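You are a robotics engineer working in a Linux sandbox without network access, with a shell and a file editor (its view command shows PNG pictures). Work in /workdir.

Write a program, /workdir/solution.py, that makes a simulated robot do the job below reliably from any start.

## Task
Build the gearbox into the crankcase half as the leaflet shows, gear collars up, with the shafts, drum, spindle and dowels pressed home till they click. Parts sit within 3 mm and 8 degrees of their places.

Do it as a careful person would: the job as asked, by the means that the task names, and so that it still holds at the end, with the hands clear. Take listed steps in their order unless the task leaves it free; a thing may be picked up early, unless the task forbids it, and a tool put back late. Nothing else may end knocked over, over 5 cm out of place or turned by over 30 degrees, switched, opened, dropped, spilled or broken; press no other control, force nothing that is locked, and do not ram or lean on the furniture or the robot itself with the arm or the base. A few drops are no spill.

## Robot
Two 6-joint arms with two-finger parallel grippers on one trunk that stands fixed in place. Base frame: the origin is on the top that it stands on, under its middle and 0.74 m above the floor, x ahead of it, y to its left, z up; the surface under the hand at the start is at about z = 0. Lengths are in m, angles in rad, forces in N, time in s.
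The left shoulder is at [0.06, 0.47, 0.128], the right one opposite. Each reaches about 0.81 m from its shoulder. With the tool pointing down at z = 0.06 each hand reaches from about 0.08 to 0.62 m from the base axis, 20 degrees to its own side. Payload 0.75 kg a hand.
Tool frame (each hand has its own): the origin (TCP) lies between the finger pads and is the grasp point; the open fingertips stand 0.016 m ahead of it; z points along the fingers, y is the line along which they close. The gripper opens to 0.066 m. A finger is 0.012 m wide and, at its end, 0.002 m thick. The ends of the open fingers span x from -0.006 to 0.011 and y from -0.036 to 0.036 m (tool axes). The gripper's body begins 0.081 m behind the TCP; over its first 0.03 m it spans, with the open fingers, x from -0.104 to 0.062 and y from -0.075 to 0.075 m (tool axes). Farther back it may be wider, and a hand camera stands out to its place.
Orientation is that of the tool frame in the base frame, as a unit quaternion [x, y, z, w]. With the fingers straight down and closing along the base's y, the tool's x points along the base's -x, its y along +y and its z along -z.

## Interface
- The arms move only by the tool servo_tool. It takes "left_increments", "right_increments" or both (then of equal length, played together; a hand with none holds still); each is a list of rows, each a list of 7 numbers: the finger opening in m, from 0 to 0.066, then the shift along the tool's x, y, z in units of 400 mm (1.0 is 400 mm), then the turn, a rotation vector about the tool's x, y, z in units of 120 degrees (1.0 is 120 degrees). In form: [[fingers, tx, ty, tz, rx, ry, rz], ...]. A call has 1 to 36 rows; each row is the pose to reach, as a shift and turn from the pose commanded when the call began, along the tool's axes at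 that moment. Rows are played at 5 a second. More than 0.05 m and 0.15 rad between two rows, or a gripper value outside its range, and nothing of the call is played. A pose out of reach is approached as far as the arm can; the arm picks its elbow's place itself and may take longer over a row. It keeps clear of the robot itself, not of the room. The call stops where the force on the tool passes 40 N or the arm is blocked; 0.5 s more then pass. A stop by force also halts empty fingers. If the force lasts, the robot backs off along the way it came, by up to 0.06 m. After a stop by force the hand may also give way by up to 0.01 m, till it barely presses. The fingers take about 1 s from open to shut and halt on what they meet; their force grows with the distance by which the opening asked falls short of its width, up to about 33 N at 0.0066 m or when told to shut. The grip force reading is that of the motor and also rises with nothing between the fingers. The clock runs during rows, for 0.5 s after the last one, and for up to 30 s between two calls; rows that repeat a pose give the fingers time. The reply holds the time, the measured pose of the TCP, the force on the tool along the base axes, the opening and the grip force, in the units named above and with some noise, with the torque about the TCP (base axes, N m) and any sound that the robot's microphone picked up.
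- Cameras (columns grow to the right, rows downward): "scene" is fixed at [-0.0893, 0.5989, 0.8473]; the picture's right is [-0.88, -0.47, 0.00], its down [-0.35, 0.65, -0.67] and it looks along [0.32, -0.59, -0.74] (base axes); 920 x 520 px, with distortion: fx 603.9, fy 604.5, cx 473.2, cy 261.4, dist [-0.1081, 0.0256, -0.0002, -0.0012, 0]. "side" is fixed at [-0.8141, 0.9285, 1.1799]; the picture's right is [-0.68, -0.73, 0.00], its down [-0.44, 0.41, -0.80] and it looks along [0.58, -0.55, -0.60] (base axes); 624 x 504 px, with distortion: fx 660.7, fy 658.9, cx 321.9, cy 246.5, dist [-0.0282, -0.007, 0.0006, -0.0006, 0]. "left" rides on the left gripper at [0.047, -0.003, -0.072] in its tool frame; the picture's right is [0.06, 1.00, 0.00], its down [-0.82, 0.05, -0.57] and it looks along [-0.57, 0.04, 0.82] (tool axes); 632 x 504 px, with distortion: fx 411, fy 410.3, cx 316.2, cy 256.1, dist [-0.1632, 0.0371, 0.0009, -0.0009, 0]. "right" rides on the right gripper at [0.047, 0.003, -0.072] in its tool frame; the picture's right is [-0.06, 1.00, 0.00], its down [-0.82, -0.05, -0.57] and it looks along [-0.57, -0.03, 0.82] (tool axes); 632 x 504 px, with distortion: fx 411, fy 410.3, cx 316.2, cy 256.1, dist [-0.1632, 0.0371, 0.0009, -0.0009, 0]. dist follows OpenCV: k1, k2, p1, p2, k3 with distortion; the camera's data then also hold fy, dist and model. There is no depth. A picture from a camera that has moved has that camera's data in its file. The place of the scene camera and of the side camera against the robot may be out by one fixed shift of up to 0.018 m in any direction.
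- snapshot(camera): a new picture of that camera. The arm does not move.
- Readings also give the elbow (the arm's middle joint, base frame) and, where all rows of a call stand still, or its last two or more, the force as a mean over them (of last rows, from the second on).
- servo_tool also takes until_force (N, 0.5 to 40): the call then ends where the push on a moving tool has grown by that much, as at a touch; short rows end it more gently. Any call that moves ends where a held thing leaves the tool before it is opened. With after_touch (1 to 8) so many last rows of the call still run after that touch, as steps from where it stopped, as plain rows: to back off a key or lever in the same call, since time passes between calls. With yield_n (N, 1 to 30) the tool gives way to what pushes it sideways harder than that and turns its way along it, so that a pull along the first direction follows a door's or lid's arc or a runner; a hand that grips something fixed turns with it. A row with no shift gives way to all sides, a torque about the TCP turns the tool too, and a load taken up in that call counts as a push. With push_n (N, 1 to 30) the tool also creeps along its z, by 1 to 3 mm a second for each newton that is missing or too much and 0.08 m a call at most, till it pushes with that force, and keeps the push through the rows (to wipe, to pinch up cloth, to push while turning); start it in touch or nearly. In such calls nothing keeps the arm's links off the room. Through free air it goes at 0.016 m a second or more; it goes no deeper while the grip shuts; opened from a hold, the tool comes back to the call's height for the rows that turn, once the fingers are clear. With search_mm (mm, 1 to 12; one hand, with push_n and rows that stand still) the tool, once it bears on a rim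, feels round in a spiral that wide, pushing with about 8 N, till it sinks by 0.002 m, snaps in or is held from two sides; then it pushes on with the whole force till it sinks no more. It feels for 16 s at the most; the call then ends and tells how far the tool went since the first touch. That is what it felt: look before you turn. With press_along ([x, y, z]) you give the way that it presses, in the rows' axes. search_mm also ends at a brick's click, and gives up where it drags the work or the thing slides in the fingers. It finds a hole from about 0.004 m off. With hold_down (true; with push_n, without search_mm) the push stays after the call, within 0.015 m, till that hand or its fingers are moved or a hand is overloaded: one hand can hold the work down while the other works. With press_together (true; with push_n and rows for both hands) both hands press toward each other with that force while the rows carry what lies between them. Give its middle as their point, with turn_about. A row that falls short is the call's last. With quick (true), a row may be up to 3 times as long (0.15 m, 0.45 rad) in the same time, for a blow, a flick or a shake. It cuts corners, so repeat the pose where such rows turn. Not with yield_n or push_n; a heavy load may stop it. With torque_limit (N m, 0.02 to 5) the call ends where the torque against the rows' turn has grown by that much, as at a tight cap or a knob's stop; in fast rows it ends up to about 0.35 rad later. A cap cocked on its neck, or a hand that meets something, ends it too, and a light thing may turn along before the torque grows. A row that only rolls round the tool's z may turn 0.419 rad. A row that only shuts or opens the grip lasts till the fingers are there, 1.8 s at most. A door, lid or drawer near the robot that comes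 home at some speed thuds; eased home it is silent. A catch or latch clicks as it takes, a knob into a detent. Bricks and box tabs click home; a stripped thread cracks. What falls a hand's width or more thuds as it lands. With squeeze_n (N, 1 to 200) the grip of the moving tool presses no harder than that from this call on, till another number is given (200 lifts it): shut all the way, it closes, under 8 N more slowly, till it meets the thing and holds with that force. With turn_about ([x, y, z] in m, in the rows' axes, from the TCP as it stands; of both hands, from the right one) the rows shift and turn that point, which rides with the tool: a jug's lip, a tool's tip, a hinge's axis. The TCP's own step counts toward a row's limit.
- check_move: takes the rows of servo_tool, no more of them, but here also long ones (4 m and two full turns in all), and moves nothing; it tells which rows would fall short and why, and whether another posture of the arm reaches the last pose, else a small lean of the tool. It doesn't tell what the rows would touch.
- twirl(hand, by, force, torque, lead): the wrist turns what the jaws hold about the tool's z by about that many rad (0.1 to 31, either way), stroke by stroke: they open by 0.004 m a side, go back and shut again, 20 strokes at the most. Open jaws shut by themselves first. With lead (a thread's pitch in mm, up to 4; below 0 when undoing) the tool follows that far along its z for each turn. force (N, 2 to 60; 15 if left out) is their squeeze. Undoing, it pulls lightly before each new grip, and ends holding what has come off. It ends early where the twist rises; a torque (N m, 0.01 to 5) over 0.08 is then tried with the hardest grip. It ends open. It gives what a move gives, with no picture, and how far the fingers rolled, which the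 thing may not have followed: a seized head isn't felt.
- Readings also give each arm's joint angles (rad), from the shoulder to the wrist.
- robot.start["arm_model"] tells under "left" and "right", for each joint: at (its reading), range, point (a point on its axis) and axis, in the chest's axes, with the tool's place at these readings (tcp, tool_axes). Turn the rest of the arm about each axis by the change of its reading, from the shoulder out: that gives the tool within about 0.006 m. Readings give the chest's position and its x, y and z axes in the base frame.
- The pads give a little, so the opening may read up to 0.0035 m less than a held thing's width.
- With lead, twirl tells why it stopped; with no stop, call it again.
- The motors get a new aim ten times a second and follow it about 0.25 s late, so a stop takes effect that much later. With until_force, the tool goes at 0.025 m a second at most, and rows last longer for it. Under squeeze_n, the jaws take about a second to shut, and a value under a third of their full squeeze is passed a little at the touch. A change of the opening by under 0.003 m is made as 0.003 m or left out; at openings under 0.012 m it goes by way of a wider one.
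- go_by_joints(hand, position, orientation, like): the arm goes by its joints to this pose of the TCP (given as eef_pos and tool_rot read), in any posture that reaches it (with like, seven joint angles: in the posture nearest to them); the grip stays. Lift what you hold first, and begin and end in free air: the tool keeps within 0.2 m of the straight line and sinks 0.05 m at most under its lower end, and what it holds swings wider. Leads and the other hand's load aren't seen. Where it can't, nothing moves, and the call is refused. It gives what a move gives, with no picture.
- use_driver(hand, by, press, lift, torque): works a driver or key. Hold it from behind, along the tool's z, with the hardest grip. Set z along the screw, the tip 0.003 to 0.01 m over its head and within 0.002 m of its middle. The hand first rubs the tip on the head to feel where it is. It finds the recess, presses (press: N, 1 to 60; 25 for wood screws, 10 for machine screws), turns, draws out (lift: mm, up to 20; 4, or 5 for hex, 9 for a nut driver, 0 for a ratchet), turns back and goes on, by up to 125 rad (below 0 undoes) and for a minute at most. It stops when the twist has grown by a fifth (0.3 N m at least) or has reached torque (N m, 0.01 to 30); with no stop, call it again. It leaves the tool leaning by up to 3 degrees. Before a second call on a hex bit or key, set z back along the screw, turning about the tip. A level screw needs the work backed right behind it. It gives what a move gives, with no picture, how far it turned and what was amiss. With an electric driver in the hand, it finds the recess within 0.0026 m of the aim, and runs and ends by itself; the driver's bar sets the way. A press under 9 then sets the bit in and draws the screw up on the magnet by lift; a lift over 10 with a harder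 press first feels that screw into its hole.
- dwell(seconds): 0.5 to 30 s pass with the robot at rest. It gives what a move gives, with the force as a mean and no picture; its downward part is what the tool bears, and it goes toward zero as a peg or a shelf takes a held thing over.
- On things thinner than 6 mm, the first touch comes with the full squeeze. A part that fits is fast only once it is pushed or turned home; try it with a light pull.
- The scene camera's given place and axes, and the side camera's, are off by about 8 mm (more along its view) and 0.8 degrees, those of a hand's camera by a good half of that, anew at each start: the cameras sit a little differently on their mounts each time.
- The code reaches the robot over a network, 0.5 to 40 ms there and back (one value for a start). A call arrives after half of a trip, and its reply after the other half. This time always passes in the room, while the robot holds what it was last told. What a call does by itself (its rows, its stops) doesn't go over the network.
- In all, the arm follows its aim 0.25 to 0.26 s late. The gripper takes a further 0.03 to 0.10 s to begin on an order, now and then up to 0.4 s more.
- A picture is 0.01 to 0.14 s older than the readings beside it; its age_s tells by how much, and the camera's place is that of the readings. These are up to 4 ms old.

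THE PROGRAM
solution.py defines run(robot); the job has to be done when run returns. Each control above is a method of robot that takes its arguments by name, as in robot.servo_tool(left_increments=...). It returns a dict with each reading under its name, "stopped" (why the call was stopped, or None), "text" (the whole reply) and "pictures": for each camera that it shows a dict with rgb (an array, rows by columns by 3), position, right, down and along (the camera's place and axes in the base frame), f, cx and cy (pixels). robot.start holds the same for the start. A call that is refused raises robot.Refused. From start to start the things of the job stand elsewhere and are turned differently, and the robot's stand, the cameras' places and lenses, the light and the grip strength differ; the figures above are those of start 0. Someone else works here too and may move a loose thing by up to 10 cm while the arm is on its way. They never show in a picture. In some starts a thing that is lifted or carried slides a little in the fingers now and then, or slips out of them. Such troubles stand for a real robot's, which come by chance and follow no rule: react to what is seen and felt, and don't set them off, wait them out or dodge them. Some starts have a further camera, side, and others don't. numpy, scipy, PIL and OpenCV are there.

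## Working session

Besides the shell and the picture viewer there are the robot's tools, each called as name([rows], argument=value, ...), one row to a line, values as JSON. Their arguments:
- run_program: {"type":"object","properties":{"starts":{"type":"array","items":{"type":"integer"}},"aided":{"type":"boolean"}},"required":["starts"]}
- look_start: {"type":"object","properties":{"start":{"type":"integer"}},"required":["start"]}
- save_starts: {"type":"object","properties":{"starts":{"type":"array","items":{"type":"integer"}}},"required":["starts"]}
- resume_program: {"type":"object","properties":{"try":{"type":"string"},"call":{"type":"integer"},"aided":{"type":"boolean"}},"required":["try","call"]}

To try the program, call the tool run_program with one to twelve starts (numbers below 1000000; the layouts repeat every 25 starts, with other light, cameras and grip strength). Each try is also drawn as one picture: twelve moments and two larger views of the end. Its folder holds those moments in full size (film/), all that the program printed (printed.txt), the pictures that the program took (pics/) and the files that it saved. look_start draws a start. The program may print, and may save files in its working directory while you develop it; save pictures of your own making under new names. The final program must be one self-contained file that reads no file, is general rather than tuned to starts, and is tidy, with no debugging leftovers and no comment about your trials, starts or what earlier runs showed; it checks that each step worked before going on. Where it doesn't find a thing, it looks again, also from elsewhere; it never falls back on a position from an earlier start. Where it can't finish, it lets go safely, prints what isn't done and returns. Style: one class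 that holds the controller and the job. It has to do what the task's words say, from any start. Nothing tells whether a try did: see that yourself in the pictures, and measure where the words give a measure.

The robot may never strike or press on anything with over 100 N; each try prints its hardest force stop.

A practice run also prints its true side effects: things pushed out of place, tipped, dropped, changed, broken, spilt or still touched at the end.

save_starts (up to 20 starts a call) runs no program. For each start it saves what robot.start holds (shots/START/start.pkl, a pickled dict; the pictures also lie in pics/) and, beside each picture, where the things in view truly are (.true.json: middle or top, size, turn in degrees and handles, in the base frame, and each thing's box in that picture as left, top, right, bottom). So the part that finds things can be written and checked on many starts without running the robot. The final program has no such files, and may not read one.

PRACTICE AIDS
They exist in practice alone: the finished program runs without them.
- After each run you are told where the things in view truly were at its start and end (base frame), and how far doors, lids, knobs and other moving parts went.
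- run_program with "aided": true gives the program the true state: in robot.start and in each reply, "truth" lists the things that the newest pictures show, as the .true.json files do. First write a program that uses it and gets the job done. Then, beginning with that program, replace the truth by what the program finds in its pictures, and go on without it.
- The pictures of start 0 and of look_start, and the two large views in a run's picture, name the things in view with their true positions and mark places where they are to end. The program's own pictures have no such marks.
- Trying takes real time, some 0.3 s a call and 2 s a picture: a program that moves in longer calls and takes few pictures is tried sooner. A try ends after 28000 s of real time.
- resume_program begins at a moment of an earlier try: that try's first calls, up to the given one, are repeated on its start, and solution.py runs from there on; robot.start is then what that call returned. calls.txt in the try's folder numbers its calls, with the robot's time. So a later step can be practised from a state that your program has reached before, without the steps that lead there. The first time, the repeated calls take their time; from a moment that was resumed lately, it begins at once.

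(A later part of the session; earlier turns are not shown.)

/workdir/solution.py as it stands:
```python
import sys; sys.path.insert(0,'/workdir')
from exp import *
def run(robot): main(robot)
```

```bash
cd /workdir && sed -n 1250,1640p gearbox.py
```

```text
        key = pick.hand, *np.round(tool[:3].ravel() * np.tile([20, 20, 20, 0.5], 3)).astype(int)
        if key not in goal.known:
            openings = pick.width, min(66, pick.width + 7)
            goal.known[key] = self.stance_cost(pick.hand, tool, openings, goal.above - pose[2, 3], part)
        if goal.entry is None or goal.known[key] == np.inf:
            return goal.known[key]
        hovering = shift(z=goal.entry + 15 - pose[2, 3]) @ pose
        return goal.known[key] + self.view_cost(part, hovering @ pick.grip @ self.mount[pick.hand], hovering)

    def best_release(self, part, pick, goal):
        """The cheapest pose in which to let go of a part that is held like this, after its cost."""
        best = np.inf, None
        for drop in goal.drops:
            penalty = 0.5 * (drop - goal.drops[0])
            for spin in np.arange(goal.spins * (best[0] > penalty + 2)) * 2 * np.pi / goal.spins:
                pose = shift(z=drop) @ goal.pose @ turn(Z * spin)
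                best = min(best, (self.release_cost(part, pick, goal, pose) + penalty, pose), key=first)
        return best

    def plan(self, part, picks, goal):
        """The cheapest of these holds by which to take a part and bring it straight down to its goal."""
        best = Record(cost=np.inf)
        for pick in picks:
            key = pick.hand, *np.round(pick.grip[:3].ravel(), 2)
            if key not in goal.known:
                goal.known[key] = self.best_release(part, pick, goal)[0]
            pick.cost, pick.goal = goal.known[key], goal
            if pick.cost < best.cost:
                pick.cost += self.pick_cost(part, pick)
                best = min(best, pick, key=lambda option: option.cost)
        return best

    def free_places(self, near):
        """Places on the bench with room round them that both hands reach, the nearest first."""
        parts = [part for part in self.parts if part.pose is not None and part.pose is not near]
        free = WORK_AREA & (relief([*self.fixtures, *self.racks.values(), *parts, *self.clutter]) == 0)
        places, room = GRID[::20, ::20], cv2.distanceTransform(np.uint8(free), cv2.DIST_L2, 3)[::20, ::20] * CELL
        cost = (np.linalg.norm(places - near[:3, 3], axis=-1) / 4 + np.linalg.norm(places - [220, 0, 0], axis=-1) / 2
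                - 2 * np.minimum(room, 90))
        return places[room > 45][np.argsort(cost[room > 45])]

    def roomy_holds(self, part, picks, rest):
        """The cheapest of these holds, after their costs, that keep the hand off the bench when the part rests so."""
        options = [(self.pick_cost(part, pick), pick) for pick in picks
                   if carry(rest @ pick.grip, HAND_BODY)[:, 2].min() > 0]
        return sorted((option for option in options if option[0] < np.inf), key=first)[:10]

    def onward_cost(self, part, pose, goal):
        """How awkward it is to bring a part from a pose to its goal or, if it has tipped over, to right it."""
        picks, tipped = self.holds(part, pose), pose[2, 2] < 0.7 and part.model.kind not in PRESSED
        righting = self.roomy_holds(part, picks, righted(part.model, pose)[0]) if tipped else []
        return min([self.plan(part, picks, goal).cost] + [cost + 14 for cost, _ in righting])

    def plan_relay(self, part, picks, goal, rest, after):
        """The cheapest way to lay a part down elsewhere, as `rest`, and take it on from there, as `after`."""
        best, picks = Record(cost=np.inf), self.roomy_holds(part, picks, rest)
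        for tried, place in enumerate(self.free_places(part.pose)[:60:2] if picks else ()):
            for angle in np.arange(0, 360, 20) * DEG:
                spot = shift(*place) @ turn(Z * angle)
                stop = Record(pose=spot @ rest, drops=(0.5, 3), spins=1, entry=None, above=50, known={})
                options = [(cost + self.best_release(part, pick, stop)[0], pick) for cost, pick in picks]
                cost, pick = min(options, key=first)
                if cost < best.cost - 3:
                    cost += self.onward_cost(part, spot @ after, goal)
                if cost < best.cost - 3:
                    best = altered(pick, cost=cost, goal=stop)
            if best.cost < picks[0][0] + 11 + 0.7 * tried:
                break
        return best

    def plan_turn_over(self, part, goal):
        """The cheapest way to draw a dowel that is in head first, and lay it down to go in the other way round."""
        shape, best = part.model, Record(cost=np.inf)
        hole, swap = altered(goal, drops=(1, 3, 5), known={}), end_for_end(shape, np.eye(4))
        for place in self.free_places(part.pose)[:90:3]:
            for angle in np.arange(0, 360, 30) * DEG:
                rest = shift(*place) @ turn(Z * angle) @ resting_poses(shape)[0]
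                out = self.plan(part, self.holds(part, rest @ swap), hole)
                cost = out.cost
                if cost < best.cost:
                    cost += min(40, self.plan(part, self.holds(part, rest), goal).cost)
                if cost < best.cost:
                    raised = self.best_release(part, out, hole)[1]
                    pose, stance = shift(z=hole.pose[2, 3] - raised[2, 3]) @ raised @ swap, raised @ out.grip
                    best = altered(out, cost=cost, pose=pose, stance=stance, grip=inverse(pose) @ stance,
                                   goal=Record(pose=rest, entry=None))
            if best.cost < 26:
                break
        return best

    def plan_stage(self, part):
        """How to take a part next: straight to its place if that is easy, else by way of the bench."""
        stage, spins = part.stage, {"fork": 1, "strainer": 2}.get(part.model.kind, 36)
        goal = Record(pose=self.case @ stage.seat, drops=stage.drops, spins=spins, entry=stage.entry,
                      above=max(stage.entry + 8, 112), known={})
        if part.pose[2, 2] < -0.7 and part.model.kind == "dowel":
            return self.plan_turn_over(part, goal)
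        picks = self.holds(part, part.pose)
        if not any(self.pick_cost(part, pick) < 22 for pick in picks):
            picks = self.holds(part, part.pose, tight=True)
        best, shape = self.plan(part, picks, goal), part.model
        if self.in_case(shape, part.pose) or part.pose[2, 2] > 0.7 and shape.kind not in ("gear", "fork"):
            return best
        relays = [(15, righted(shape, part.pose))]
        if part.pose[2, 2] < 0.7 and shape.kind not in PRESSED:
            relays.append((35, [settled(shape, levelled(shape, part.pose), 0 * self.ground)] * 2))
        for bearable, (rest, after) in relays:
            if best.cost > bearable:
                relay = self.plan_relay(part, picks, goal, rest, after)
                best = relay if relay.cost + 8 < best.cost else best
        return best

    def lifted(self, hand, joints, height):
        """Joint angles with the tool raised to a height: straight up if the arm can, else swung up by one joint."""
        pose, hinge = self.true_tool(hand, joints), 2 if joints[2] > 1.3 else 1
        above = self.joints_for(hand, within_reach(hand, shift(z=height - pose[2, 3]) @ pose))
        if joint_margin(above) > 0 and abs(above - joints).max() < 0.8:
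            return above
        for _ in range(3):
            pose, points, axes = arm_chain(hand, joints + self.offsets[hand])
            lever = max(150.0, np.cross(pose[:3, 3] - points[hinge], axes[hinge])[2])
            joints = joints - np.eye(6)[hinge] * max(0.0, height - pose[2, 3]) / lever
        return joints

    def route(self, hand, goal, extra_height):
        """Joint angles up from where the hand is, across at the lowest safe height, and down to the goal."""
        start, points, routes = self.tool(hand), hand_skin(self.width(hand))[::2], []
        if self.held is not None and self.held.hand == hand:
            points = np.r_[points, carry(inverse(self.held.grip), self.held.model.skin)]
        lowest = max(start[2, 3], goal[2, 3]) + extra_height
        for height in np.arange(lowest, max(345, lowest + 1), 20):
            up, down = [self.joints(hand)], [self.joints_for(hand, goal)]
            for path, end in ((up, start), (down, goal)):
                for z in np.arange(height, end[2, 3] + 0.5, -20)[::-1]:
                    path.append(self.lifted(hand, path[-1], z))
            count = int(abs((down[-1] - up[-1]) * [40, 25, 20, 8, 12, 8]).max()) + 2
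            across = [self.lifted(hand, joints, height) for joints in np.linspace(up[-1], down[-1], count)]
            room = min(self.gaps(carry(self.true_tool(hand, joints), points)).min() for joints in across)
            routes.append((min(room, 14), -height, up[1:] + across[1:-1] + down[::-1]))
            if room >= 14:
                break
        return max(routes, key=lambda route: route[:2])[2]

    def travel(self, hand, goal):
        """Moves to a pose, and by a higher way if it is stopped; tells whether it got there."""
        return any(not self.follow(hand, self.route(hand, goal, extra), speed) for extra, speed in ((0, 30), (60, 12)))

    def park(self, hand):
        self.travel(hand, shift(280, -400 * SIDE[hand], 250) @ pointing_down(15 * DEG * SIDE[hand]))

    def glide(self, hand, pose, speed=8.0, **options):
        return self.follow(hand, self.straight(hand, pose), speed, **options)

    def make_way(self, hand):
        """Parks the other hand, unless it is parked."""
        if np.linalg.norm(self.tool(OTHER[hand])[:3, 3] - [280, 400 * SIDE[hand], 250]) > 25:
            self.park(OTHER[hand])

    # ------------------------------------------------------------ searching

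    def look_at(self, place, distance=310, slant=0):
        """A picture of a place, from as near to this slant from overhead as a hand gets with ease."""
        options = []
        for hand in SIDE:
            now = self.joints(hand)
            for heading in np.arange(0, 360, 30) * DEG:
                for lean in np.array([-45, -32, -20, -8, 5, 18]):
                    pose = self.viewpoint(hand, place, distance, pointing_down(heading, lean * DEG))
                    cost = ((lean + 20 - slant) / 11.5) ** 2 + 0.4 * abs(self.joints_for(hand, pose) - now).sum()
                    options.append((cost + 0.01 * place[1] * SIDE[hand], hand, pose))
        best = np.inf, None, None
        for cost, hand, pose in sorted(options, key=first):
            if cost < best[0]:
                best = min(best, (cost + self.stance_cost(hand, pose, (66,), 0), hand, pose), key=first)
        if best[1] is None:
            return None
        _, hand, pose = best
        self.make_way(hand)
        self.opening[hand] = 66
        self.travel(hand, pose)
        return self.look(hand)

    def on_plate(self, points, margin=0.0):
        local = carry(inverse(self.case), points)[..., :2]
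        return ((local > PLATE[0] - margin) & (local < PLATE[2] + margin)).all(-1)

    def in_case(self, shape, pose):
        return distances(CASE[1:], carry(inverse(self.case) @ pose, shape.middle) * [1, 1, 0] + Z * 10) < 2

    def find_surroundings(self, shares):
        """Adds the case, the leaflet behind it and the walls at the bench's end to the fixtures."""
        bench = carry(inverse(self.case), GRID[shares[BENCH] > 0.6])
        back, right = np.percentile(bench[:, 0], 99.9), np.percentile(bench[:, 1], 0.1)
        self.fixtures += [Record(pose=self.case, solids=CASE),
                          Record(pose=self.case, solids=[block((back + 50, -900), (back + 50, 900), 100, 0, 900),
                                                         block((-900, right - 50), (900, right - 50), 100, 0, 900)])]
        ahead = carry(inverse(self.case), GRID)[..., 0] > PLATE[2, 0]
        covered = ahead & (shares[BENCH] < 0.2) & shares[BENCH:].any(0)
        sheet = carry(inverse(self.case), max(patches(covered, 60), key=len))
        lanes = np.percentile(sheet[:, 1], np.arange(5, 96, 5))
        front = np.median([sheet[abs(sheet[:, 1] - y) < CELL, 0].min() for y in lanes])
        sides = np.sort(sheet[abs(sheet[:, 0] - front - 25) < 15, 1])[[0, -1]]
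        self.fixtures.append(Record(pose=self.case @ shift(front - 3, sides.mean()) @ turn(Y * 25 * DEG),
                                    solids=[block((0, 0), (250, 0), np.ptp(sides) + 8, 0, 320)]))

    def slot_fits(self, views, rack, pose):
        """For each slot of a rack at this pose: its part's name, how surely the part is in it, and the part's pose."""
        for name, slot in rack.slots:
            shape, place = MODELS[name], pose @ slot
            best = best_views(views, carry(place, shape.middle), 35)
            place, found = fit_part(best, shape, place, freedoms(place, pose, (1.5, 1.5, 0), (0, 0, 0)))
            fit = max(match_silhouette(view, shape, place, 1)[0] for view in best) if shape.colour == STEEL else 0.4
            yield name, (0.5 + found + fit) * (found > 0.28 and fit > 0.05), place

    def find_racks(self, views):
        """Finds the wooden racks that these views show whole; what was noted on a rack that has moved is given up."""
        shares = chart(views, RACK_TOP - 1)
        wood = np.uint8((shares[BROWN] > 0.3) & (shares[BENCH] < 0.35))
        wood = cv2.morphologyEx(wood, cv2.MORPH_CLOSE, np.ones((7, 7)))
        cut_off = widened(~shares[BENCH:].any(0), 6)
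        for patch, (index, rack) in product(patches(wood, 22), enumerate(RACKS)):
            centre, angle, length, width = bounding_box(patch)
            if abs(length - rack.length) < 14 and abs(width - rack.width) < 12 and cut_off[cells_of(patch)].sum() < 12:
                board = [block((-rack.length / 2, 0), (rack.length / 2, 0), rack.width, 0, RACK_TOP)]
                shape = model("rack", BROWN, board, [rectangle(rack.length, rack.width, 0, RACK_TOP)])
                pose, before = shift(*centre) @ turn(Z * angle), self.racks.get(index)
                freedom = freedoms(pose, pose, (2, 2, 0), (0, 0, 1.5))
                pose, _ = fit_part(best_views(views, centre, length / 2, 3), shape, pose, freedom)
                pose = max(pose, pose @ turn(Z * np.pi), key=lambda way: way[:3, 0] @ before.pose[:3, 0] if before
                           else sum(score for _, score, _ in self.slot_fits(views, rack, way)))
                if before and apart(pose, before.pose, 80) > 10:
                    self.finds = [find for find in self.finds if not relief([before])[cells_of(find.centre)]]
                self.racks[index] = Record(pose=pose, solids=board + rack.ribs)
        self.ground = relief([Record(pose=self.case, solids=CASE[:1]), *self.racks.values()])

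    def resting_freedom(self, shape, pose, reach):
        """How a resting part may differ from its pose; on uneven ground it may also be tilted."""
        points = carry(pose, shape.skin)
        under = np.array([self.ground[cells_of(points + 3 * way)] for way in (X, Y, -X, -Y)])
        propped = np.ptp(under) > 3 and (pose[2, 2] < 0.995 or shape.kind in ("gear", "fork"))
        centre = shift(*carry(pose, shape.middle))
        return freedoms(pose, centre, (reach, reach, 3 * propped), (5 * propped, 5 * propped, 5))

    def examine(self, views, shape, pose):
        """Fits a resting part to the views, first by its silhouette and then by its edges, and scores the result."""
        for reach in (10, 4):
            flat = shift(*carry(pose, shape.middle) * [1, 1, 0]) @ levelled(shape, pose)
            fit, pose = match_silhouette(views[0], shape, settled(shape, flat, self.ground), reach)
        views = [view for view in views if match_silhouette(view, shape, pose, 8)[0] > 0.75 * fit] or views
        pose, found = fit_part(views, shape, pose, self.resting_freedom(shape, pose, max(1.5, shape.height / 20)))
        score = found + np.mean([match_silhouette(view, shape, pose, 1)[0] for view in views])
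        if shape.kind == "gear" and abs(pose[2, 2]) < 0.7:
            score -= 0.2
        elif shape.kind == "gear":
            score += 0.7 * teeth_fit(views, shape, pose) - 0.55 if shape.colour == STEEL else 0.3
        return Record(pose=drum_by_grooves(views, pose) if shape.kind == "drum" else pose, found=found, score=score,
                      plausible=(found > 0.25 or fit > 0.5) and not self.in_case(shape, pose))

    def identify(self, views, spot, names):
        """What may lie near a spot: for the likeliest of the parts named, a score and a pose."""
        views = best_views(views, spot, 36, 3)
        floor, guesses, readings = shift(*spot[:2], np.median(self.ground[cells_near(spot, 8)])), [], {}
        colours = tints_at(views[0], floor[:3, 3] + GRID[:16, :16] - GRID[8, 8])
        fallen = {part.name for part in self.parts if part.fallen and not part.built}
        for name in names:
            shape = MODELS[name]
            if np.mean(colours == shape.colour) > 0.08:
                matches = sorted((match_silhouette(views[0], shape, floor @ pose, 45 if shape.kind == "shaft" else 20)
                                  for pose in resting_poses(shape, name in fallen)), key=first)
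                best_of_each_way = {pose[2, 2] > 0.7: pose for fit, pose in matches if fit > 0.25}
                guesses.append((matches[-1][0], best_of_each_way.values(), name))
        for _, poses, name in sorted(guesses, key=lambda guess: -guess[0])[:3]:
            shape = MODELS[name]
            ways = [way for pose in poses for way in look_alikes(shape, pose, name in fallen)]
            fits = [fit for fit in (self.examine(views, shape, way) for way in ways) if fit.plausible]
            if fits:
                best = max(fits, key=lambda fit: fit.found - 0.1 * (fit.pose[2, 2] < -0.7) if shape.kind == "gear"
                           else fit.score)
                readings[name] = best.score, best.pose
        return readings

    def note(self, readings):
        """Keeps what may lie at a place, unless it is doubtful or something surer is noted there."""
        for name, centre in self.mistakes:
            if name in readings and np.linalg.norm(carry(readings[name][1], MODELS[name].middle) - centre) < 12:
                readings[name] = readings[name][0] - 0.45, readings[name][1]
        readings = {name: reading for name, reading in readings.items() if reading[0] > self.least_score}
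        if not readings:
            return None
        name, (score, pose) = max(readings.items(), key=lambda item: item[1][0])
        find = Record(readings=readings, score=score, centre=carry(pose, MODELS[name].middle),
                      reach=min(np.ptp(MODELS[name].skin, axis=0)[:2].max(), 30))
        rivals = [other for other in self.finds
                  if np.linalg.norm(other.centre - find.centre) < (other.reach + find.reach) / 2.3]
        if all(other.score < score for other in rivals):
            self.finds = [other for other in self.finds if not any(other is rival for rival in rivals)] + [find]
        return find

    def remember(self, part, pose):
        """Notes where a part is known to be."""
        self.finds = [find for find in self.finds if find is not part.find]
        self.filled = self.filled & ~cells_near(carry(pose, part.model.middle), 20)
        part.find, part.built = self.note({part.name: (9.0, pose)}), False
        self.share_out()

    def share_out(self):
        """Gives each part that isn't built in the find that suits it best, or none.

        A part that has been in the fingers can't be a thing that has lain on the bench all along.
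        """
        parts = [part for part in self.parts if not part.built and part is not self.held]
        untouched = self.filled & ~widened(relief([*self.fixtures, *self.racks.values()]) > 0, 22)
        scores = np.array([[(find.readings.get(part.name, (0,))[0] + 0.001 * (find is part.find))
                            * (part.hand is None or not untouched[cells_of(find.centre)]) for find in self.finds]
                           + [0.01] * len(parts) for part in parts])
        for part, column in zip(parts, linear_sum_assignment(scores, maximize=True)[1] if parts else ()):
            part.find = self.finds[column] if column < len(self.finds) else None
            part.pose = part.find.readings[part.name][1] if part.find else None
        known = widened(relief([part for part in self.parts if part.pose is not None]) > 0, 22)
        strange = cv2.blur(np.float32(untouched & ~known), (8, 8))[::8, ::8] > 0.4
        posts = [disc(11, 0, 40, x, y) for x, y, _ in GRID[::8, ::8][strange]]
        self.clutter = [Record(pose=np.eye(4), solids=posts)] if posts else []

    def take_stock(self, views):
        """Notes the parts that these views show in the racks or lying loose; gives the spots where something lies."""
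        for index, rack in self.racks.items():
            for name, score, pose in self.slot_fits(views, RACKS[index], rack.pose):
                self.note({name: (score, pose)})
        shares, on_rack = chart(views, 3.5 + self.ground), widened(self.ground > PLATE_TOP + 4, 5)
        seen = shares[BENCH:].any(0)
        clear = ~widened(~seen, 14)
        bare = shares[BENCH] + shares[RED] * self.on_plate(GRID, 3) + shares[BROWN] * on_rack
        self.filled, self.unchecked = self.filled & (bare < 0.5), self.unchecked & ~clear
        self.finds = [find for find in self.finds
                      if find.centre[2] > 20 or bare[cells_near(find.centre, 12)].mean() < 0.9]
        self.share_out()
        housing = Record(pose=self.case, solids=CASE[1:])
        fixed = widened(relief([*self.fixtures[:1], housing, *self.fixtures[2:]]) > 0, 5)
        density = cv2.GaussianBlur(np.float32((1 - bare) * (seen & ~fixed)), (0, 0), 3)
        peaks = (density == cv2.dilate(density, np.ones((11, 11)))) & (density > 0.27) & clear & WORK_AREA
        loose = [part for part in self.parts
                 if not part.built and (part.pose is None or part.pose[2, 2] < 0.7 or part.pose[2, 3] < 3)]
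        spots = []
        for spot in GRID[peaks][np.argsort(-density[peaks])]:
            names = {part.name for part in loose if part.fallen or not on_rack[cells_of(spot)]}
            if names and all(np.linalg.norm(spot - other) > 16 for other in spots):
                spots.append(spot)
                self.note(self.identify(views, spot, sorted(names)))
        self.share_out()
        return spots

    def survey(self, views):
        """Maps the bench from the views given and from a round of views taken from above all that may stand on it."""
        self.fixtures += [Record(pose=np.eye(4), solids=[block((100, 0), (700, 0), 900, 0, 115)]),
                          Record(pose=self.case @ shift(170, 0) @ turn(Y * 25 * DEG),
                                 solids=[block((0, 0), (250, 0), 500, 0, 320)])]
        views = views + [view for view in (self.look_at((x, y, 0)) for x, y in SURVEY) if view]
        del self.fixtures[1:]
        self.map_bench(views)

    def map_bench(self, views):
        shares = chart(views, 3.5 + PLATE_TOP * self.on_plate(GRID))
        self.find_surroundings(shares)
        self.find_racks(views)
        self.filled, self.unchecked = shares[BENCH:].any(0) & (shares[BENCH] < 0.35) & WORK_AREA, WORK_AREA
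        for spot in self.take_stock(views):
            if all(np.linalg.norm((find.centre - spot)[:2]) > 30 for find in self.finds):
                self.unchecked = self.unchecked | cells_near(spot, 25)

    def search(self, missing, near):
        """Looks over the unchecked places, those near a point first, and then anew over the whole bench."""
        views = []
        for distance, self.least_score in ((250, 0.85), (290, 0.78), (220, 0.7)):
            while missing():
                self.unchecked = self.unchecked & (relief(self.fixtures[:1] + self.fixtures[2:]) == 0)
                interest = cv2.GaussianBlur(np.float32(self.unchecked), (0, 0), 14)
                interest *= self.unchecked / (1 + (np.linalg.norm(GRID - near, axis=-1) / 200) ** 2)
                if interest.max() < 0.004:
                    break
                place = GRID[np.unravel_index(interest.argmax(), interest.shape)]
                self.unchecked = self.unchecked & ~cells_near(place, 35)
                view = self.look_at(place, distance)
                if view:
                    views = views[-3:] + [view]
                    self.find_racks(views)
                    self.take_stock([view])
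            if not missing():
                return True
            self.unchecked, self.mistakes = WORK_AREA, self.mistakes[-1:]
        return False
```

```bash
cd /workdir && sed -n 1640,2006p gearbox.py
```

```text
    # ------------------------------------------------------------ handling

    def forget(self, part, mistaken=False):
        """Gives up a part's place, so that it is looked for around there."""
        self.finds = [other.find for other in self.parts
                      if other is not part and any(find is other.find for find in self.finds)]
        self.mistakes += [(part.name, carry(part.pose, part.model.middle))] * mistaken
        self.last_seen = carry(part.pose, part.model.middle) * [1, 1, 0]
        part.built = part.ends_known = False
        self.unchecked = self.unchecked | (cells_near(self.last_seen, 130) & WORK_AREA)
        self.share_out()

    def refit_resting(self, view, part, reach):
        """Measures anew where a part rests; gives how far off that was, or inf if it isn't there."""
        shape, before = part.model, part.pose
        freedom = np.r_[self.resting_freedom(shape, before, reach), freedoms(before, np.eye(4), (0, 0, 1.0), (0, 0, 0))]
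        pose, found = fit_part([view], shape, before, freedom)
        if found < (0.25 if pose[2, 2] > -0.7 else 0.17):
            return np.inf
        part.pose = pose
        part.find.readings = {part.name: (2.0, pose)}
        return np.linalg.norm(carry(pose, shape.middle) - carry(before, shape.middle))

    def refit_held(self, view, part):
        """Measures anew how a part sits in the fingers, and looks farther along the pads if it has slid."""
        pads, pivoted = view.tool @ shift(2, 0, 11), twist_of(inverse(part.grip) @ part.first_grip)[4]
        roll = [np.r_[0, 0, 0, Z * 3.5 * DEG]] * (part.model.kind == "fork")

        def fit_from(start, shifts, turns):
            return fit_part([view], part.model, start, np.array([*freedoms(start, pads, shifts, turns), *roll]))

        before = pads @ turn(Y * 0.7 * pivoted) @ inverse(pads) @ view.tool @ inverse(part.first_grip)
        pose, found = fit_from(before, (1.2, 0.4, 1.2), (0.5, 3, 0.5))
        best, slides = found, np.arange(-28, 17, 4) if part.model.height > 50 else (0, -4)
        for slide, pivot in product(slides, (0, -12, 12)) if found < 0.87 * part.clarity else ():
            start = pads @ turn(Y * pivot * DEG) @ inverse(pads) @ view.tool @ inverse(part.grip) @ shift(z=slide)
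            other, share = fit_from(start, (2.5, 0.6, 2.5), (0.5, 5, 0.5))
            slid = np.linalg.norm(carry(other @ inverse(before), pads[:3, 3]) - pads[:3, 3])
            merit = share - 0.04 - 0.02 * np.sqrt(slid)
            if merit > max(best, 0.2):
                best, pose, found, part.first_grip = merit, other, share, inverse(other) @ view.tool
        part.clarity = found
        if found > 0.22:
            part.grip = inverse(pose) @ view.tool
        return found > 0.22

    def drift(self, view, place):
        """How far a place in the case lies, by this picture, from where the calibration has it."""
        body = [(*solid[:6], 24, solid[7]) for solid in CASE if solid[5] > 0 and 24 < solid[7] != 54]
        profiles = list(CASE_RINGS)
        for part in self.parts:
            if part.built:
                x, y, z = carry(inverse(self.case), part.pose[:3, 3])
                body += [disc(radius, bottom + z, top + z, x, y) for *_, radius, bottom, top in part.solids if radius]
                profiles += [(line + (x, y), top + z, top + z) for line, low, top in part.model.profiles if low == top]
        assembly = Record(body=body, profiles=profiles, bore=0)
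        hidden = finger_mask(view).astype(np.uint8)
        for points in self.held.model.corners if self.held else ():
            hull = project(view, carry(view.tool @ inverse(self.held.grip), points * [1.15, 1.15, 1]))
            cv2.fillConvexPoly(hidden, cv2.convexHull(hull.astype(np.int32)), 1)
        view = altered(view, edges=np.where(hidden, 0, edge_field(view)), hidden=hidden > 0)
        chance = 2.2 / np.sqrt(len(visible_edges(view, assembly, self.case, 1.0)[0]) + 1)
        for reach, enough in ((1.5, 0.27), (4.0, 0.2)):
            freedom = freedoms(self.case, shift(*place), (reach, reach, 0.7 * reach), (0.25, 0.25, 0.25))
            pose, found = fit_part([view], assembly, self.case, freedom)
            if found > enough + chance:
                return carry(pose @ inverse(self.case), place) - place
        return np.zeros(3)

    def pick(self, part, plan):
        """Takes a part and lifts it clear; tells whether it is in the fingers."""
        hand, pads, guided = plan.hand, Z * 10, self.in_case(part.model, part.pose)
        stance, lined_up = inverse(part.pose) @ plan.stance, inverse(part.pose) @ plan.pose
        self.make_way(hand)
        self.opening[hand] = plan.opening if guided else max(plan.opening, 50)
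        self.mishaps.append((hand, plan.stance))
        if not self.travel(hand, shift(z=42) @ plan.stance):
            return False
        view = self.look(hand)
        if guided:
            part.pose = shift(*self.drift(view, part.pose[:3, 3])) @ part.pose
        moved = self.refit_resting(view, part, 1.0 if guided else 3.5)
        if moved < np.inf or guided:
            self.opening[hand] = min(self.opening[hand], plan.opening + 14)
            self.glide(hand, shift(z=17) @ part.pose @ stance)
            moved = self.refit_resting(self.look(hand), part, 1.0 if guided else 1.5)
        self.set_fingers(hand, plan.opening)
        aim = carry(part.pose @ stance, pads) - Z * plan.sink
        if (moved < 4 or guided) and self.close_in(hand, pads, aim, 0.7, 1.2):
            self.set_fingers(hand, 0)
        if not -4 < self.width(hand) - plan.width < 2:
            doubtful = moved == np.inf or not (guided or self.fell_short())
            self.set_fingers(hand, plan.opening)
            self.glide(hand, shift(z=40) @ self.tool(hand))
            if doubtful:
                self.forget(part, mistaken=True)
            return False
        self.mishaps.pop()
        self.filled = self.filled & ~widened(relief([part]) > 0, 22)
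        part.pose = part.pose @ lined_up
        x, _, z = carry(inverse(part.pose @ plan.grip) @ self.tool(hand), pads) - pads
        part.grip = part.first_grip = plan.grip @ shift(x, 0, z)
        part.hand, part.width, part.clarity = hand, self.width(hand), 0.7
        self.held, self.finds = part, [find for find in self.finds if find is not part.find]
        self.glide(hand, shift(z=25) @ self.tool(hand), 6)
        self.refit_held(self.look(hand), part)
        return True

    def let_go(self, part, pose):
        """Opens the fingers on a part that is to end at this pose, and draws them off it."""
        hand = part.hand
        self.set_fingers(hand, min(66, part.width + 8))
        part.pose, self.held = pose, None
        self.glide(hand, shift(z=22) @ self.tool(hand))

    def rise(self, hand, height):
        """Raises the fingertips to a height, if they are below it."""
        lowest = carry(self.tool(hand), hand_skin(self.width(hand)))[:, 2].min()
        if lowest < height - 2:
            self.glide(hand, within_reach(hand, shift(z=height - lowest) @ self.tool(hand)), 16)

    def lay_down(self, part, pose):
        """Sets the held part down where it rests at this pose."""
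        hand, middle = part.hand, part.model.middle
        self.travel(hand, shift(z=25) @ pose @ part.grip)
        self.refit_held(self.look(hand), part)
        self.glide(hand, shift(z=14) @ pose @ part.grip, 5)
        point, place = carry(inverse(part.grip), middle), carry(pose, middle)
        self.touch_down(hand, point, place + Z * max(0.0, RACK_TOP - pose[2, 3]) * (part.model.kind == "shaft"))
        self.lower(hand, point, place[2] - 0.5, 3)
        self.lean_on(hand, point, 0)
        self.let_go(part, pose)
        self.rise(hand, pose[2, 3] + part.model.height + 30)
        if 0.3 < pose[2, 2] < 0.9:
            self.forget(part)
        else:
            self.remember(part, pose)

    def feel_in(self, part, foot, mouth):
        """Leans on the held part, harder and harder, until it sinks into an opening; tells whether it did."""
        least, forces = ENTRY[part.model.kind]
        place = carry(self.tool(part.hand), foot)
        for force in forces + forces[-1:] * 3:
            before, place = place, self.lean_on(part.hand, foot, force)
            if np.hypot(*(place - mouth)[:2]) > 7 or self.reading["stopped"]:
                break
            if place[2] < mouth[2] - least:
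                return True
            if force == forces[-1] and place[2] > before[2] - 0.4:
                break
        return False

    def ease_down(self, part, bottom):
        """Lowers a part that has entered to a height; gives how much too high it stays.

        A fork whose prongs land on the collar is lifted, measured anew and lowered at another angle.
        """
        hand, force, fork = part.hand, ENTRY[part.model.kind][1][1], part.model.kind == "fork"
        for angle in (None, 0, 1.3, -1.3, 2.6, -2.6) if fork else (None,):
            if angle is not None:
                self.glide(hand, shift(z=5) @ self.tool(hand), 3)
                self.refit_held(self.look(hand), part)
                pose = self.case @ part.stage.seat @ turn(Z * angle * DEG)
                pose[:3, 3] = (self.tool(hand) @ inverse(part.grip))[:3, 3] + Z
                self.glide(hand, pose @ part.grip, 3)
            foot = inverse(part.grip)[:3, 3]
            height = self.lower(hand, foot, bottom, force)
            height = self.lean_on(hand, foot, force)[2] if fork else height
            self.lean_on(hand, foot, 0)
            if height < bottom + 1.8:
                break
        return max(0.0, height - bottom)

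    def hover(self, part, pose):
        """Holds a part at a pose, as the camera confirms it; gives the last picture."""
        for _ in range(3):
            self.glide(part.hand, pose @ part.grip, 5)
            view = self.look(part.hand)
            seen = self.refit_held(view, part)
            miss = twist_of(inverse(pose) @ view.tool @ inverse(part.grip))
            if seen and np.linalg.norm(miss[:3]) < 5 and np.linalg.norm(miss[3:]) < 2.5 * DEG:
                break
            pose = shift(z=3) @ pose
        return view

    def stands_in(self, part, mouth):
        """Presses a held shaft on into its bore; tells whether it clicked or else is seen to stand in there."""
        if part.drop < 5:
            self.bear_down(part.hand, inverse(part.grip)[:3, 3])
        if self.clicked or part.drop >= 5:
            return self.clicked
        self.refit_held(self.look(part.hand), part)
        pose = self.tool(part.hand) @ inverse(part.grip)
        return np.hypot(*(pose[:2, 3] - mouth[:2])) < 6 and pose[2, 3] < mouth[2] - 3 and pose[2, 2] > np.cos(8 * DEG)

    def insert(self, part, goal):
        """Brings the held part over its place and feels it in; gives the pose that it is to end in, or None."""
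        hand, release, limit = part.hand, None, 0.0
        for _ in range(12):
            if release is None or self.release_cost(part, part, goal, release) > limit:
                cost, release = self.best_release(part, part, goal)
                if cost > 90:
                    break
                mouth, misses, limit = shift(z=goal.entry - release[2, 3]) @ release, [], cost + 10
                if not self.travel(hand, shift(z=35) @ mouth @ part.grip):
                    break
                self.refit_held(self.look(hand), part)
            view = self.hover(part, shift(z=15) @ mouth)
            foot, place = inverse(part.grip)[:3, 3], mouth[:3, 3] + self.drift(view, mouth[:3, 3])
            aim = place + likeliest_offset(misses, unit(place - view.camera[:3, 3]))
            misses.append(self.touch_down(hand, foot, aim) - place)
            if self.feel_in(part, foot, place) or self.clicked:
                excess = self.ease_down(part, place[2] + release[2, 3] - goal.entry)
                part.drop = excess + release[2, 3] - goal.pose[2, 3]
                if part.model.kind not in ("shaft", "drum") or self.stands_in(part, place):
                    return shift(z=goal.pose[2, 3] - release[2, 3]) @ release
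            self.glide(hand, shift(z=place[2] + 22 - self.lean_on(hand, foot, 0)[2]) @ self.tool(hand), 6)
        return None

    def bear_down(self, hand, point):
        """Presses down with a point of the tool, harder and harder, until there is a click."""
        start = carry(self.tool(hand), point)
        for force in () if self.clicked else (8, 13, 17, 21, 25, 28):
            travel = self.lean_on(hand, point, force) - start
            if (self.clicked or self.reading["stopped"] or self.reading[hand + "_wrist_force"][2] > 31
                    or np.hypot(travel[0], travel[1]) > 5 or travel[2] < -10):
                break
        self.lean_on(hand, point, 0)

    def press_home(self, part):
        """Presses on a part's top with the shut fingertips till it clicks; tells whether it was there at all."""
        top, tip = carry(part.pose, Z * (part.model.height + 2)), np.array([2.5, 0, 16])
        stances = [(hand, shift(*top) @ pointing_down(heading * DEG, lean * DEG) @ shift(*-tip))
                   for lean in (0, 8, -8, 15, -15, 25) for heading in range(0, 360, 15) for hand in SIDE]
        costs = [self.stance_cost(hand, pose, (0,), 30, part) + 2 * (hand != part.hand) for hand, pose in stances]
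        hand, stance = stances[np.argmin(costs)]
        self.make_way(hand)
        self.opening[hand], touched, tolerance = 0, False, 0.0
        for _ in range(4):
            self.travel(hand, shift(z=20) @ stance)
            aim = top + self.drift(self.look(hand), top)
            self.touch_down(hand, tip, aim)
            touched = touched or self.lean_on(hand, tip, 7)[2] > aim[2] - 5
            self.bear_down(hand, tip)
            bore = carry(self.tool(hand), tip) - aim
            self.rise(hand, top[2] + 30)
            if self.clicked or np.hypot(bore[0], bore[1]) < tolerance and abs(bore[2]) < 4:
                break
            tolerance += 1.5
        self.rise(hand, 145)
        return touched

    def find_on_post(self, view, part):
        """Where a picture shows a part, at its place or hung up above it; None if it doesn't."""
        kind, seat, fits = part.model.kind, shift(*self.drift(view, part.pose[:3, 3])) @ part.pose, []
        for height in np.arange(0, max(part.drop + 5, 7 * (kind == "fork")), 3):
            start = shift(z=height) @ seat
            freedom = freedoms(start, start, (0.3, 0.3, 0.8), (0.5 + height / 3, 0.5 + height / 3, 3))
            pose, found = fit_part([view], part.model, start, freedom)
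            may_be_bare = kind == "washer" and part.drop > 10 and height < 5
            if may_be_bare and fit_part([view], BARE_COLLAR, seat, freedom)[1] > found:
                continue
            fits.append((found - (0.08 + height / 700) * (height > 0), pose))
            if height == 0 and found > 0.4 and kind != "fork":
                break
        found, pose = max(fits, key=first)
        return part.pose @ inverse(seat) @ pose if found > (0.22 if kind == "gear" else 0.28) else None

    # ------------------------------------------------------------ the job

    def put_back(self, part):
        """Sets the held part down where it came from or, if that was in the case, on a free place."""
        places = [part.pose]
        if self.in_case(part.model, part.pose):
            rest = levelled(part.model, part.pose)
            places = [shift(*place) @ turn(Z * angle * DEG) @ rest for place in self.free_places(part.pose)[:10]
                      for angle in range(0, 360, 30)]
        costs = [self.stance_cost(part.hand, pose @ part.grip, (part.width + 8,), 40, part) for pose in places]
        self.lay_down(part, places[np.argmin(costs)])

    def secure(self, part, view, felt_in):
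        """Makes sure that a part which has left the fingers at its place is home, or else notes where it is."""
        seat, pressed, seen = part.pose, part.model.kind in PRESSED, view and self.find_on_post(view, part)
        self.rise(part.hand, 145)
        if seen is None and not (felt_in and pressed):
            view = self.look_at(seat[:3, 3], 200, 35)
            seen = view and self.find_on_post(view, part)
        if seen is None and felt_in and (pressed or part.drop < max(part.stage.drops) + 2.5):
            seen = seat
        if seen is not None and pressed:
            touched = self.clicked or self.press_home(part)
            part.built = self.clicked
            seen = (end_for_end(part.model, seat) if part.model.kind == "dowel" else seat) if touched else None
        elif seen is not None:
            part.built = seen[2, 3] < seat[2, 3] + 2.5
        if not part.built and seen is None:
            self.forget(part)
        elif not part.built:
            part.ends_known = True
            self.remember(part, seen)

    def deliver(self, part, goal):
        """Brings the held part to its goal in the case."""
        hand, seat = part.hand, self.insert(part, goal)
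        if seat is None:
            self.mishaps.append((hand, part.pose @ part.grip))
            self.put_back(part)
            return
        self.let_go(part, seat)
        part.built = self.clicked and part.model.kind in PRESSED
        if not part.built:
            self.secure(part, None if part.model.kind == "fork" else self.look(hand), felt_in=True)
        self.rise(hand, 145)

    def recover(self):
        """Sees where a part that has slipped from the fingers is, or where to look for it."""
        part, self.held = self.held, None
        hand, tool, seat = part.hand, self.tool(part.hand), self.case @ part.stage.seat
        part.pose, part.fallen = tool @ inverse(part.grip), True
        self.rise(hand, 145)
        if np.linalg.norm((part.pose - seat)[:2, 3]) < 20:
            part.pose, part.drop = seat, (part.stage.entry - seat[2, 3]) * (part.model.kind not in PRESSED)
            self.secure(part, None, felt_in=False)
        else:
            self.forget(part)

    def build_in(self, part):
        """Does one stage of the leaflet; tells whether it is done."""
        for _ in range(14):
            if part.built or not self.search(lambda: part.pose is None, self.last_seen):
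                break
            plan, self.clicked = self.plan_stage(part), False
            try:
                if plan.cost == np.inf:
                    self.forget(part, mistaken=True)
                elif not self.pick(part, plan):
                    continue
                elif plan.goal.entry is None:
                    self.lay_down(part, plan.goal.pose)
                else:
                    self.deliver(part, plan.goal)
            except InterruptedError:
                self.recover()
        return part.built

    def run(self):
        try:
            self.survey(self.calibrate())
            self.search(lambda: any(part.pose is None for part in self.parts), self.case[:3, 3] * [1, 1, 0])
            for part in self.parts:
                if not self.build_in(part):
                    break
        except (self.robot.Refused, LookupError, ValueError) as trouble:
            print("Stopped:", trouble)
            with suppress(InterruptedError):
                if self.held:
                    self.put_back(self.held)
            self.held = None
        for hand in SIDE:
            self.park(hand)
        missing = [part.name for part in self.parts if not part.built]
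        print("Not built in: " + ", ".join(missing) if missing else "The gearbox is built.")


def run(robot):
    GearboxBuilder(robot).run()
```

```bash
cd /workdir && cp gearbox.py solution.py && python -c "import ast;ast.parse(open('solution.py').read())" && grep -nE "open\(|pickle|imwrite|truth|^import|^from" solution.py; md5sum solution.py
```

```text
5:from contextlib import suppress
6:from itertools import product
7:from operator import itemgetter
8:from types import SimpleNamespace as Record
10:import cv2
11:import numpy as np
12:from scipy.ndimage import map_coordinates
13:from scipy.optimize import least_squares, linear_sum_assignment
14:from scipy.spatial import KDTree
515c12e6fedb8dd845f3314176607719  solution.py
```

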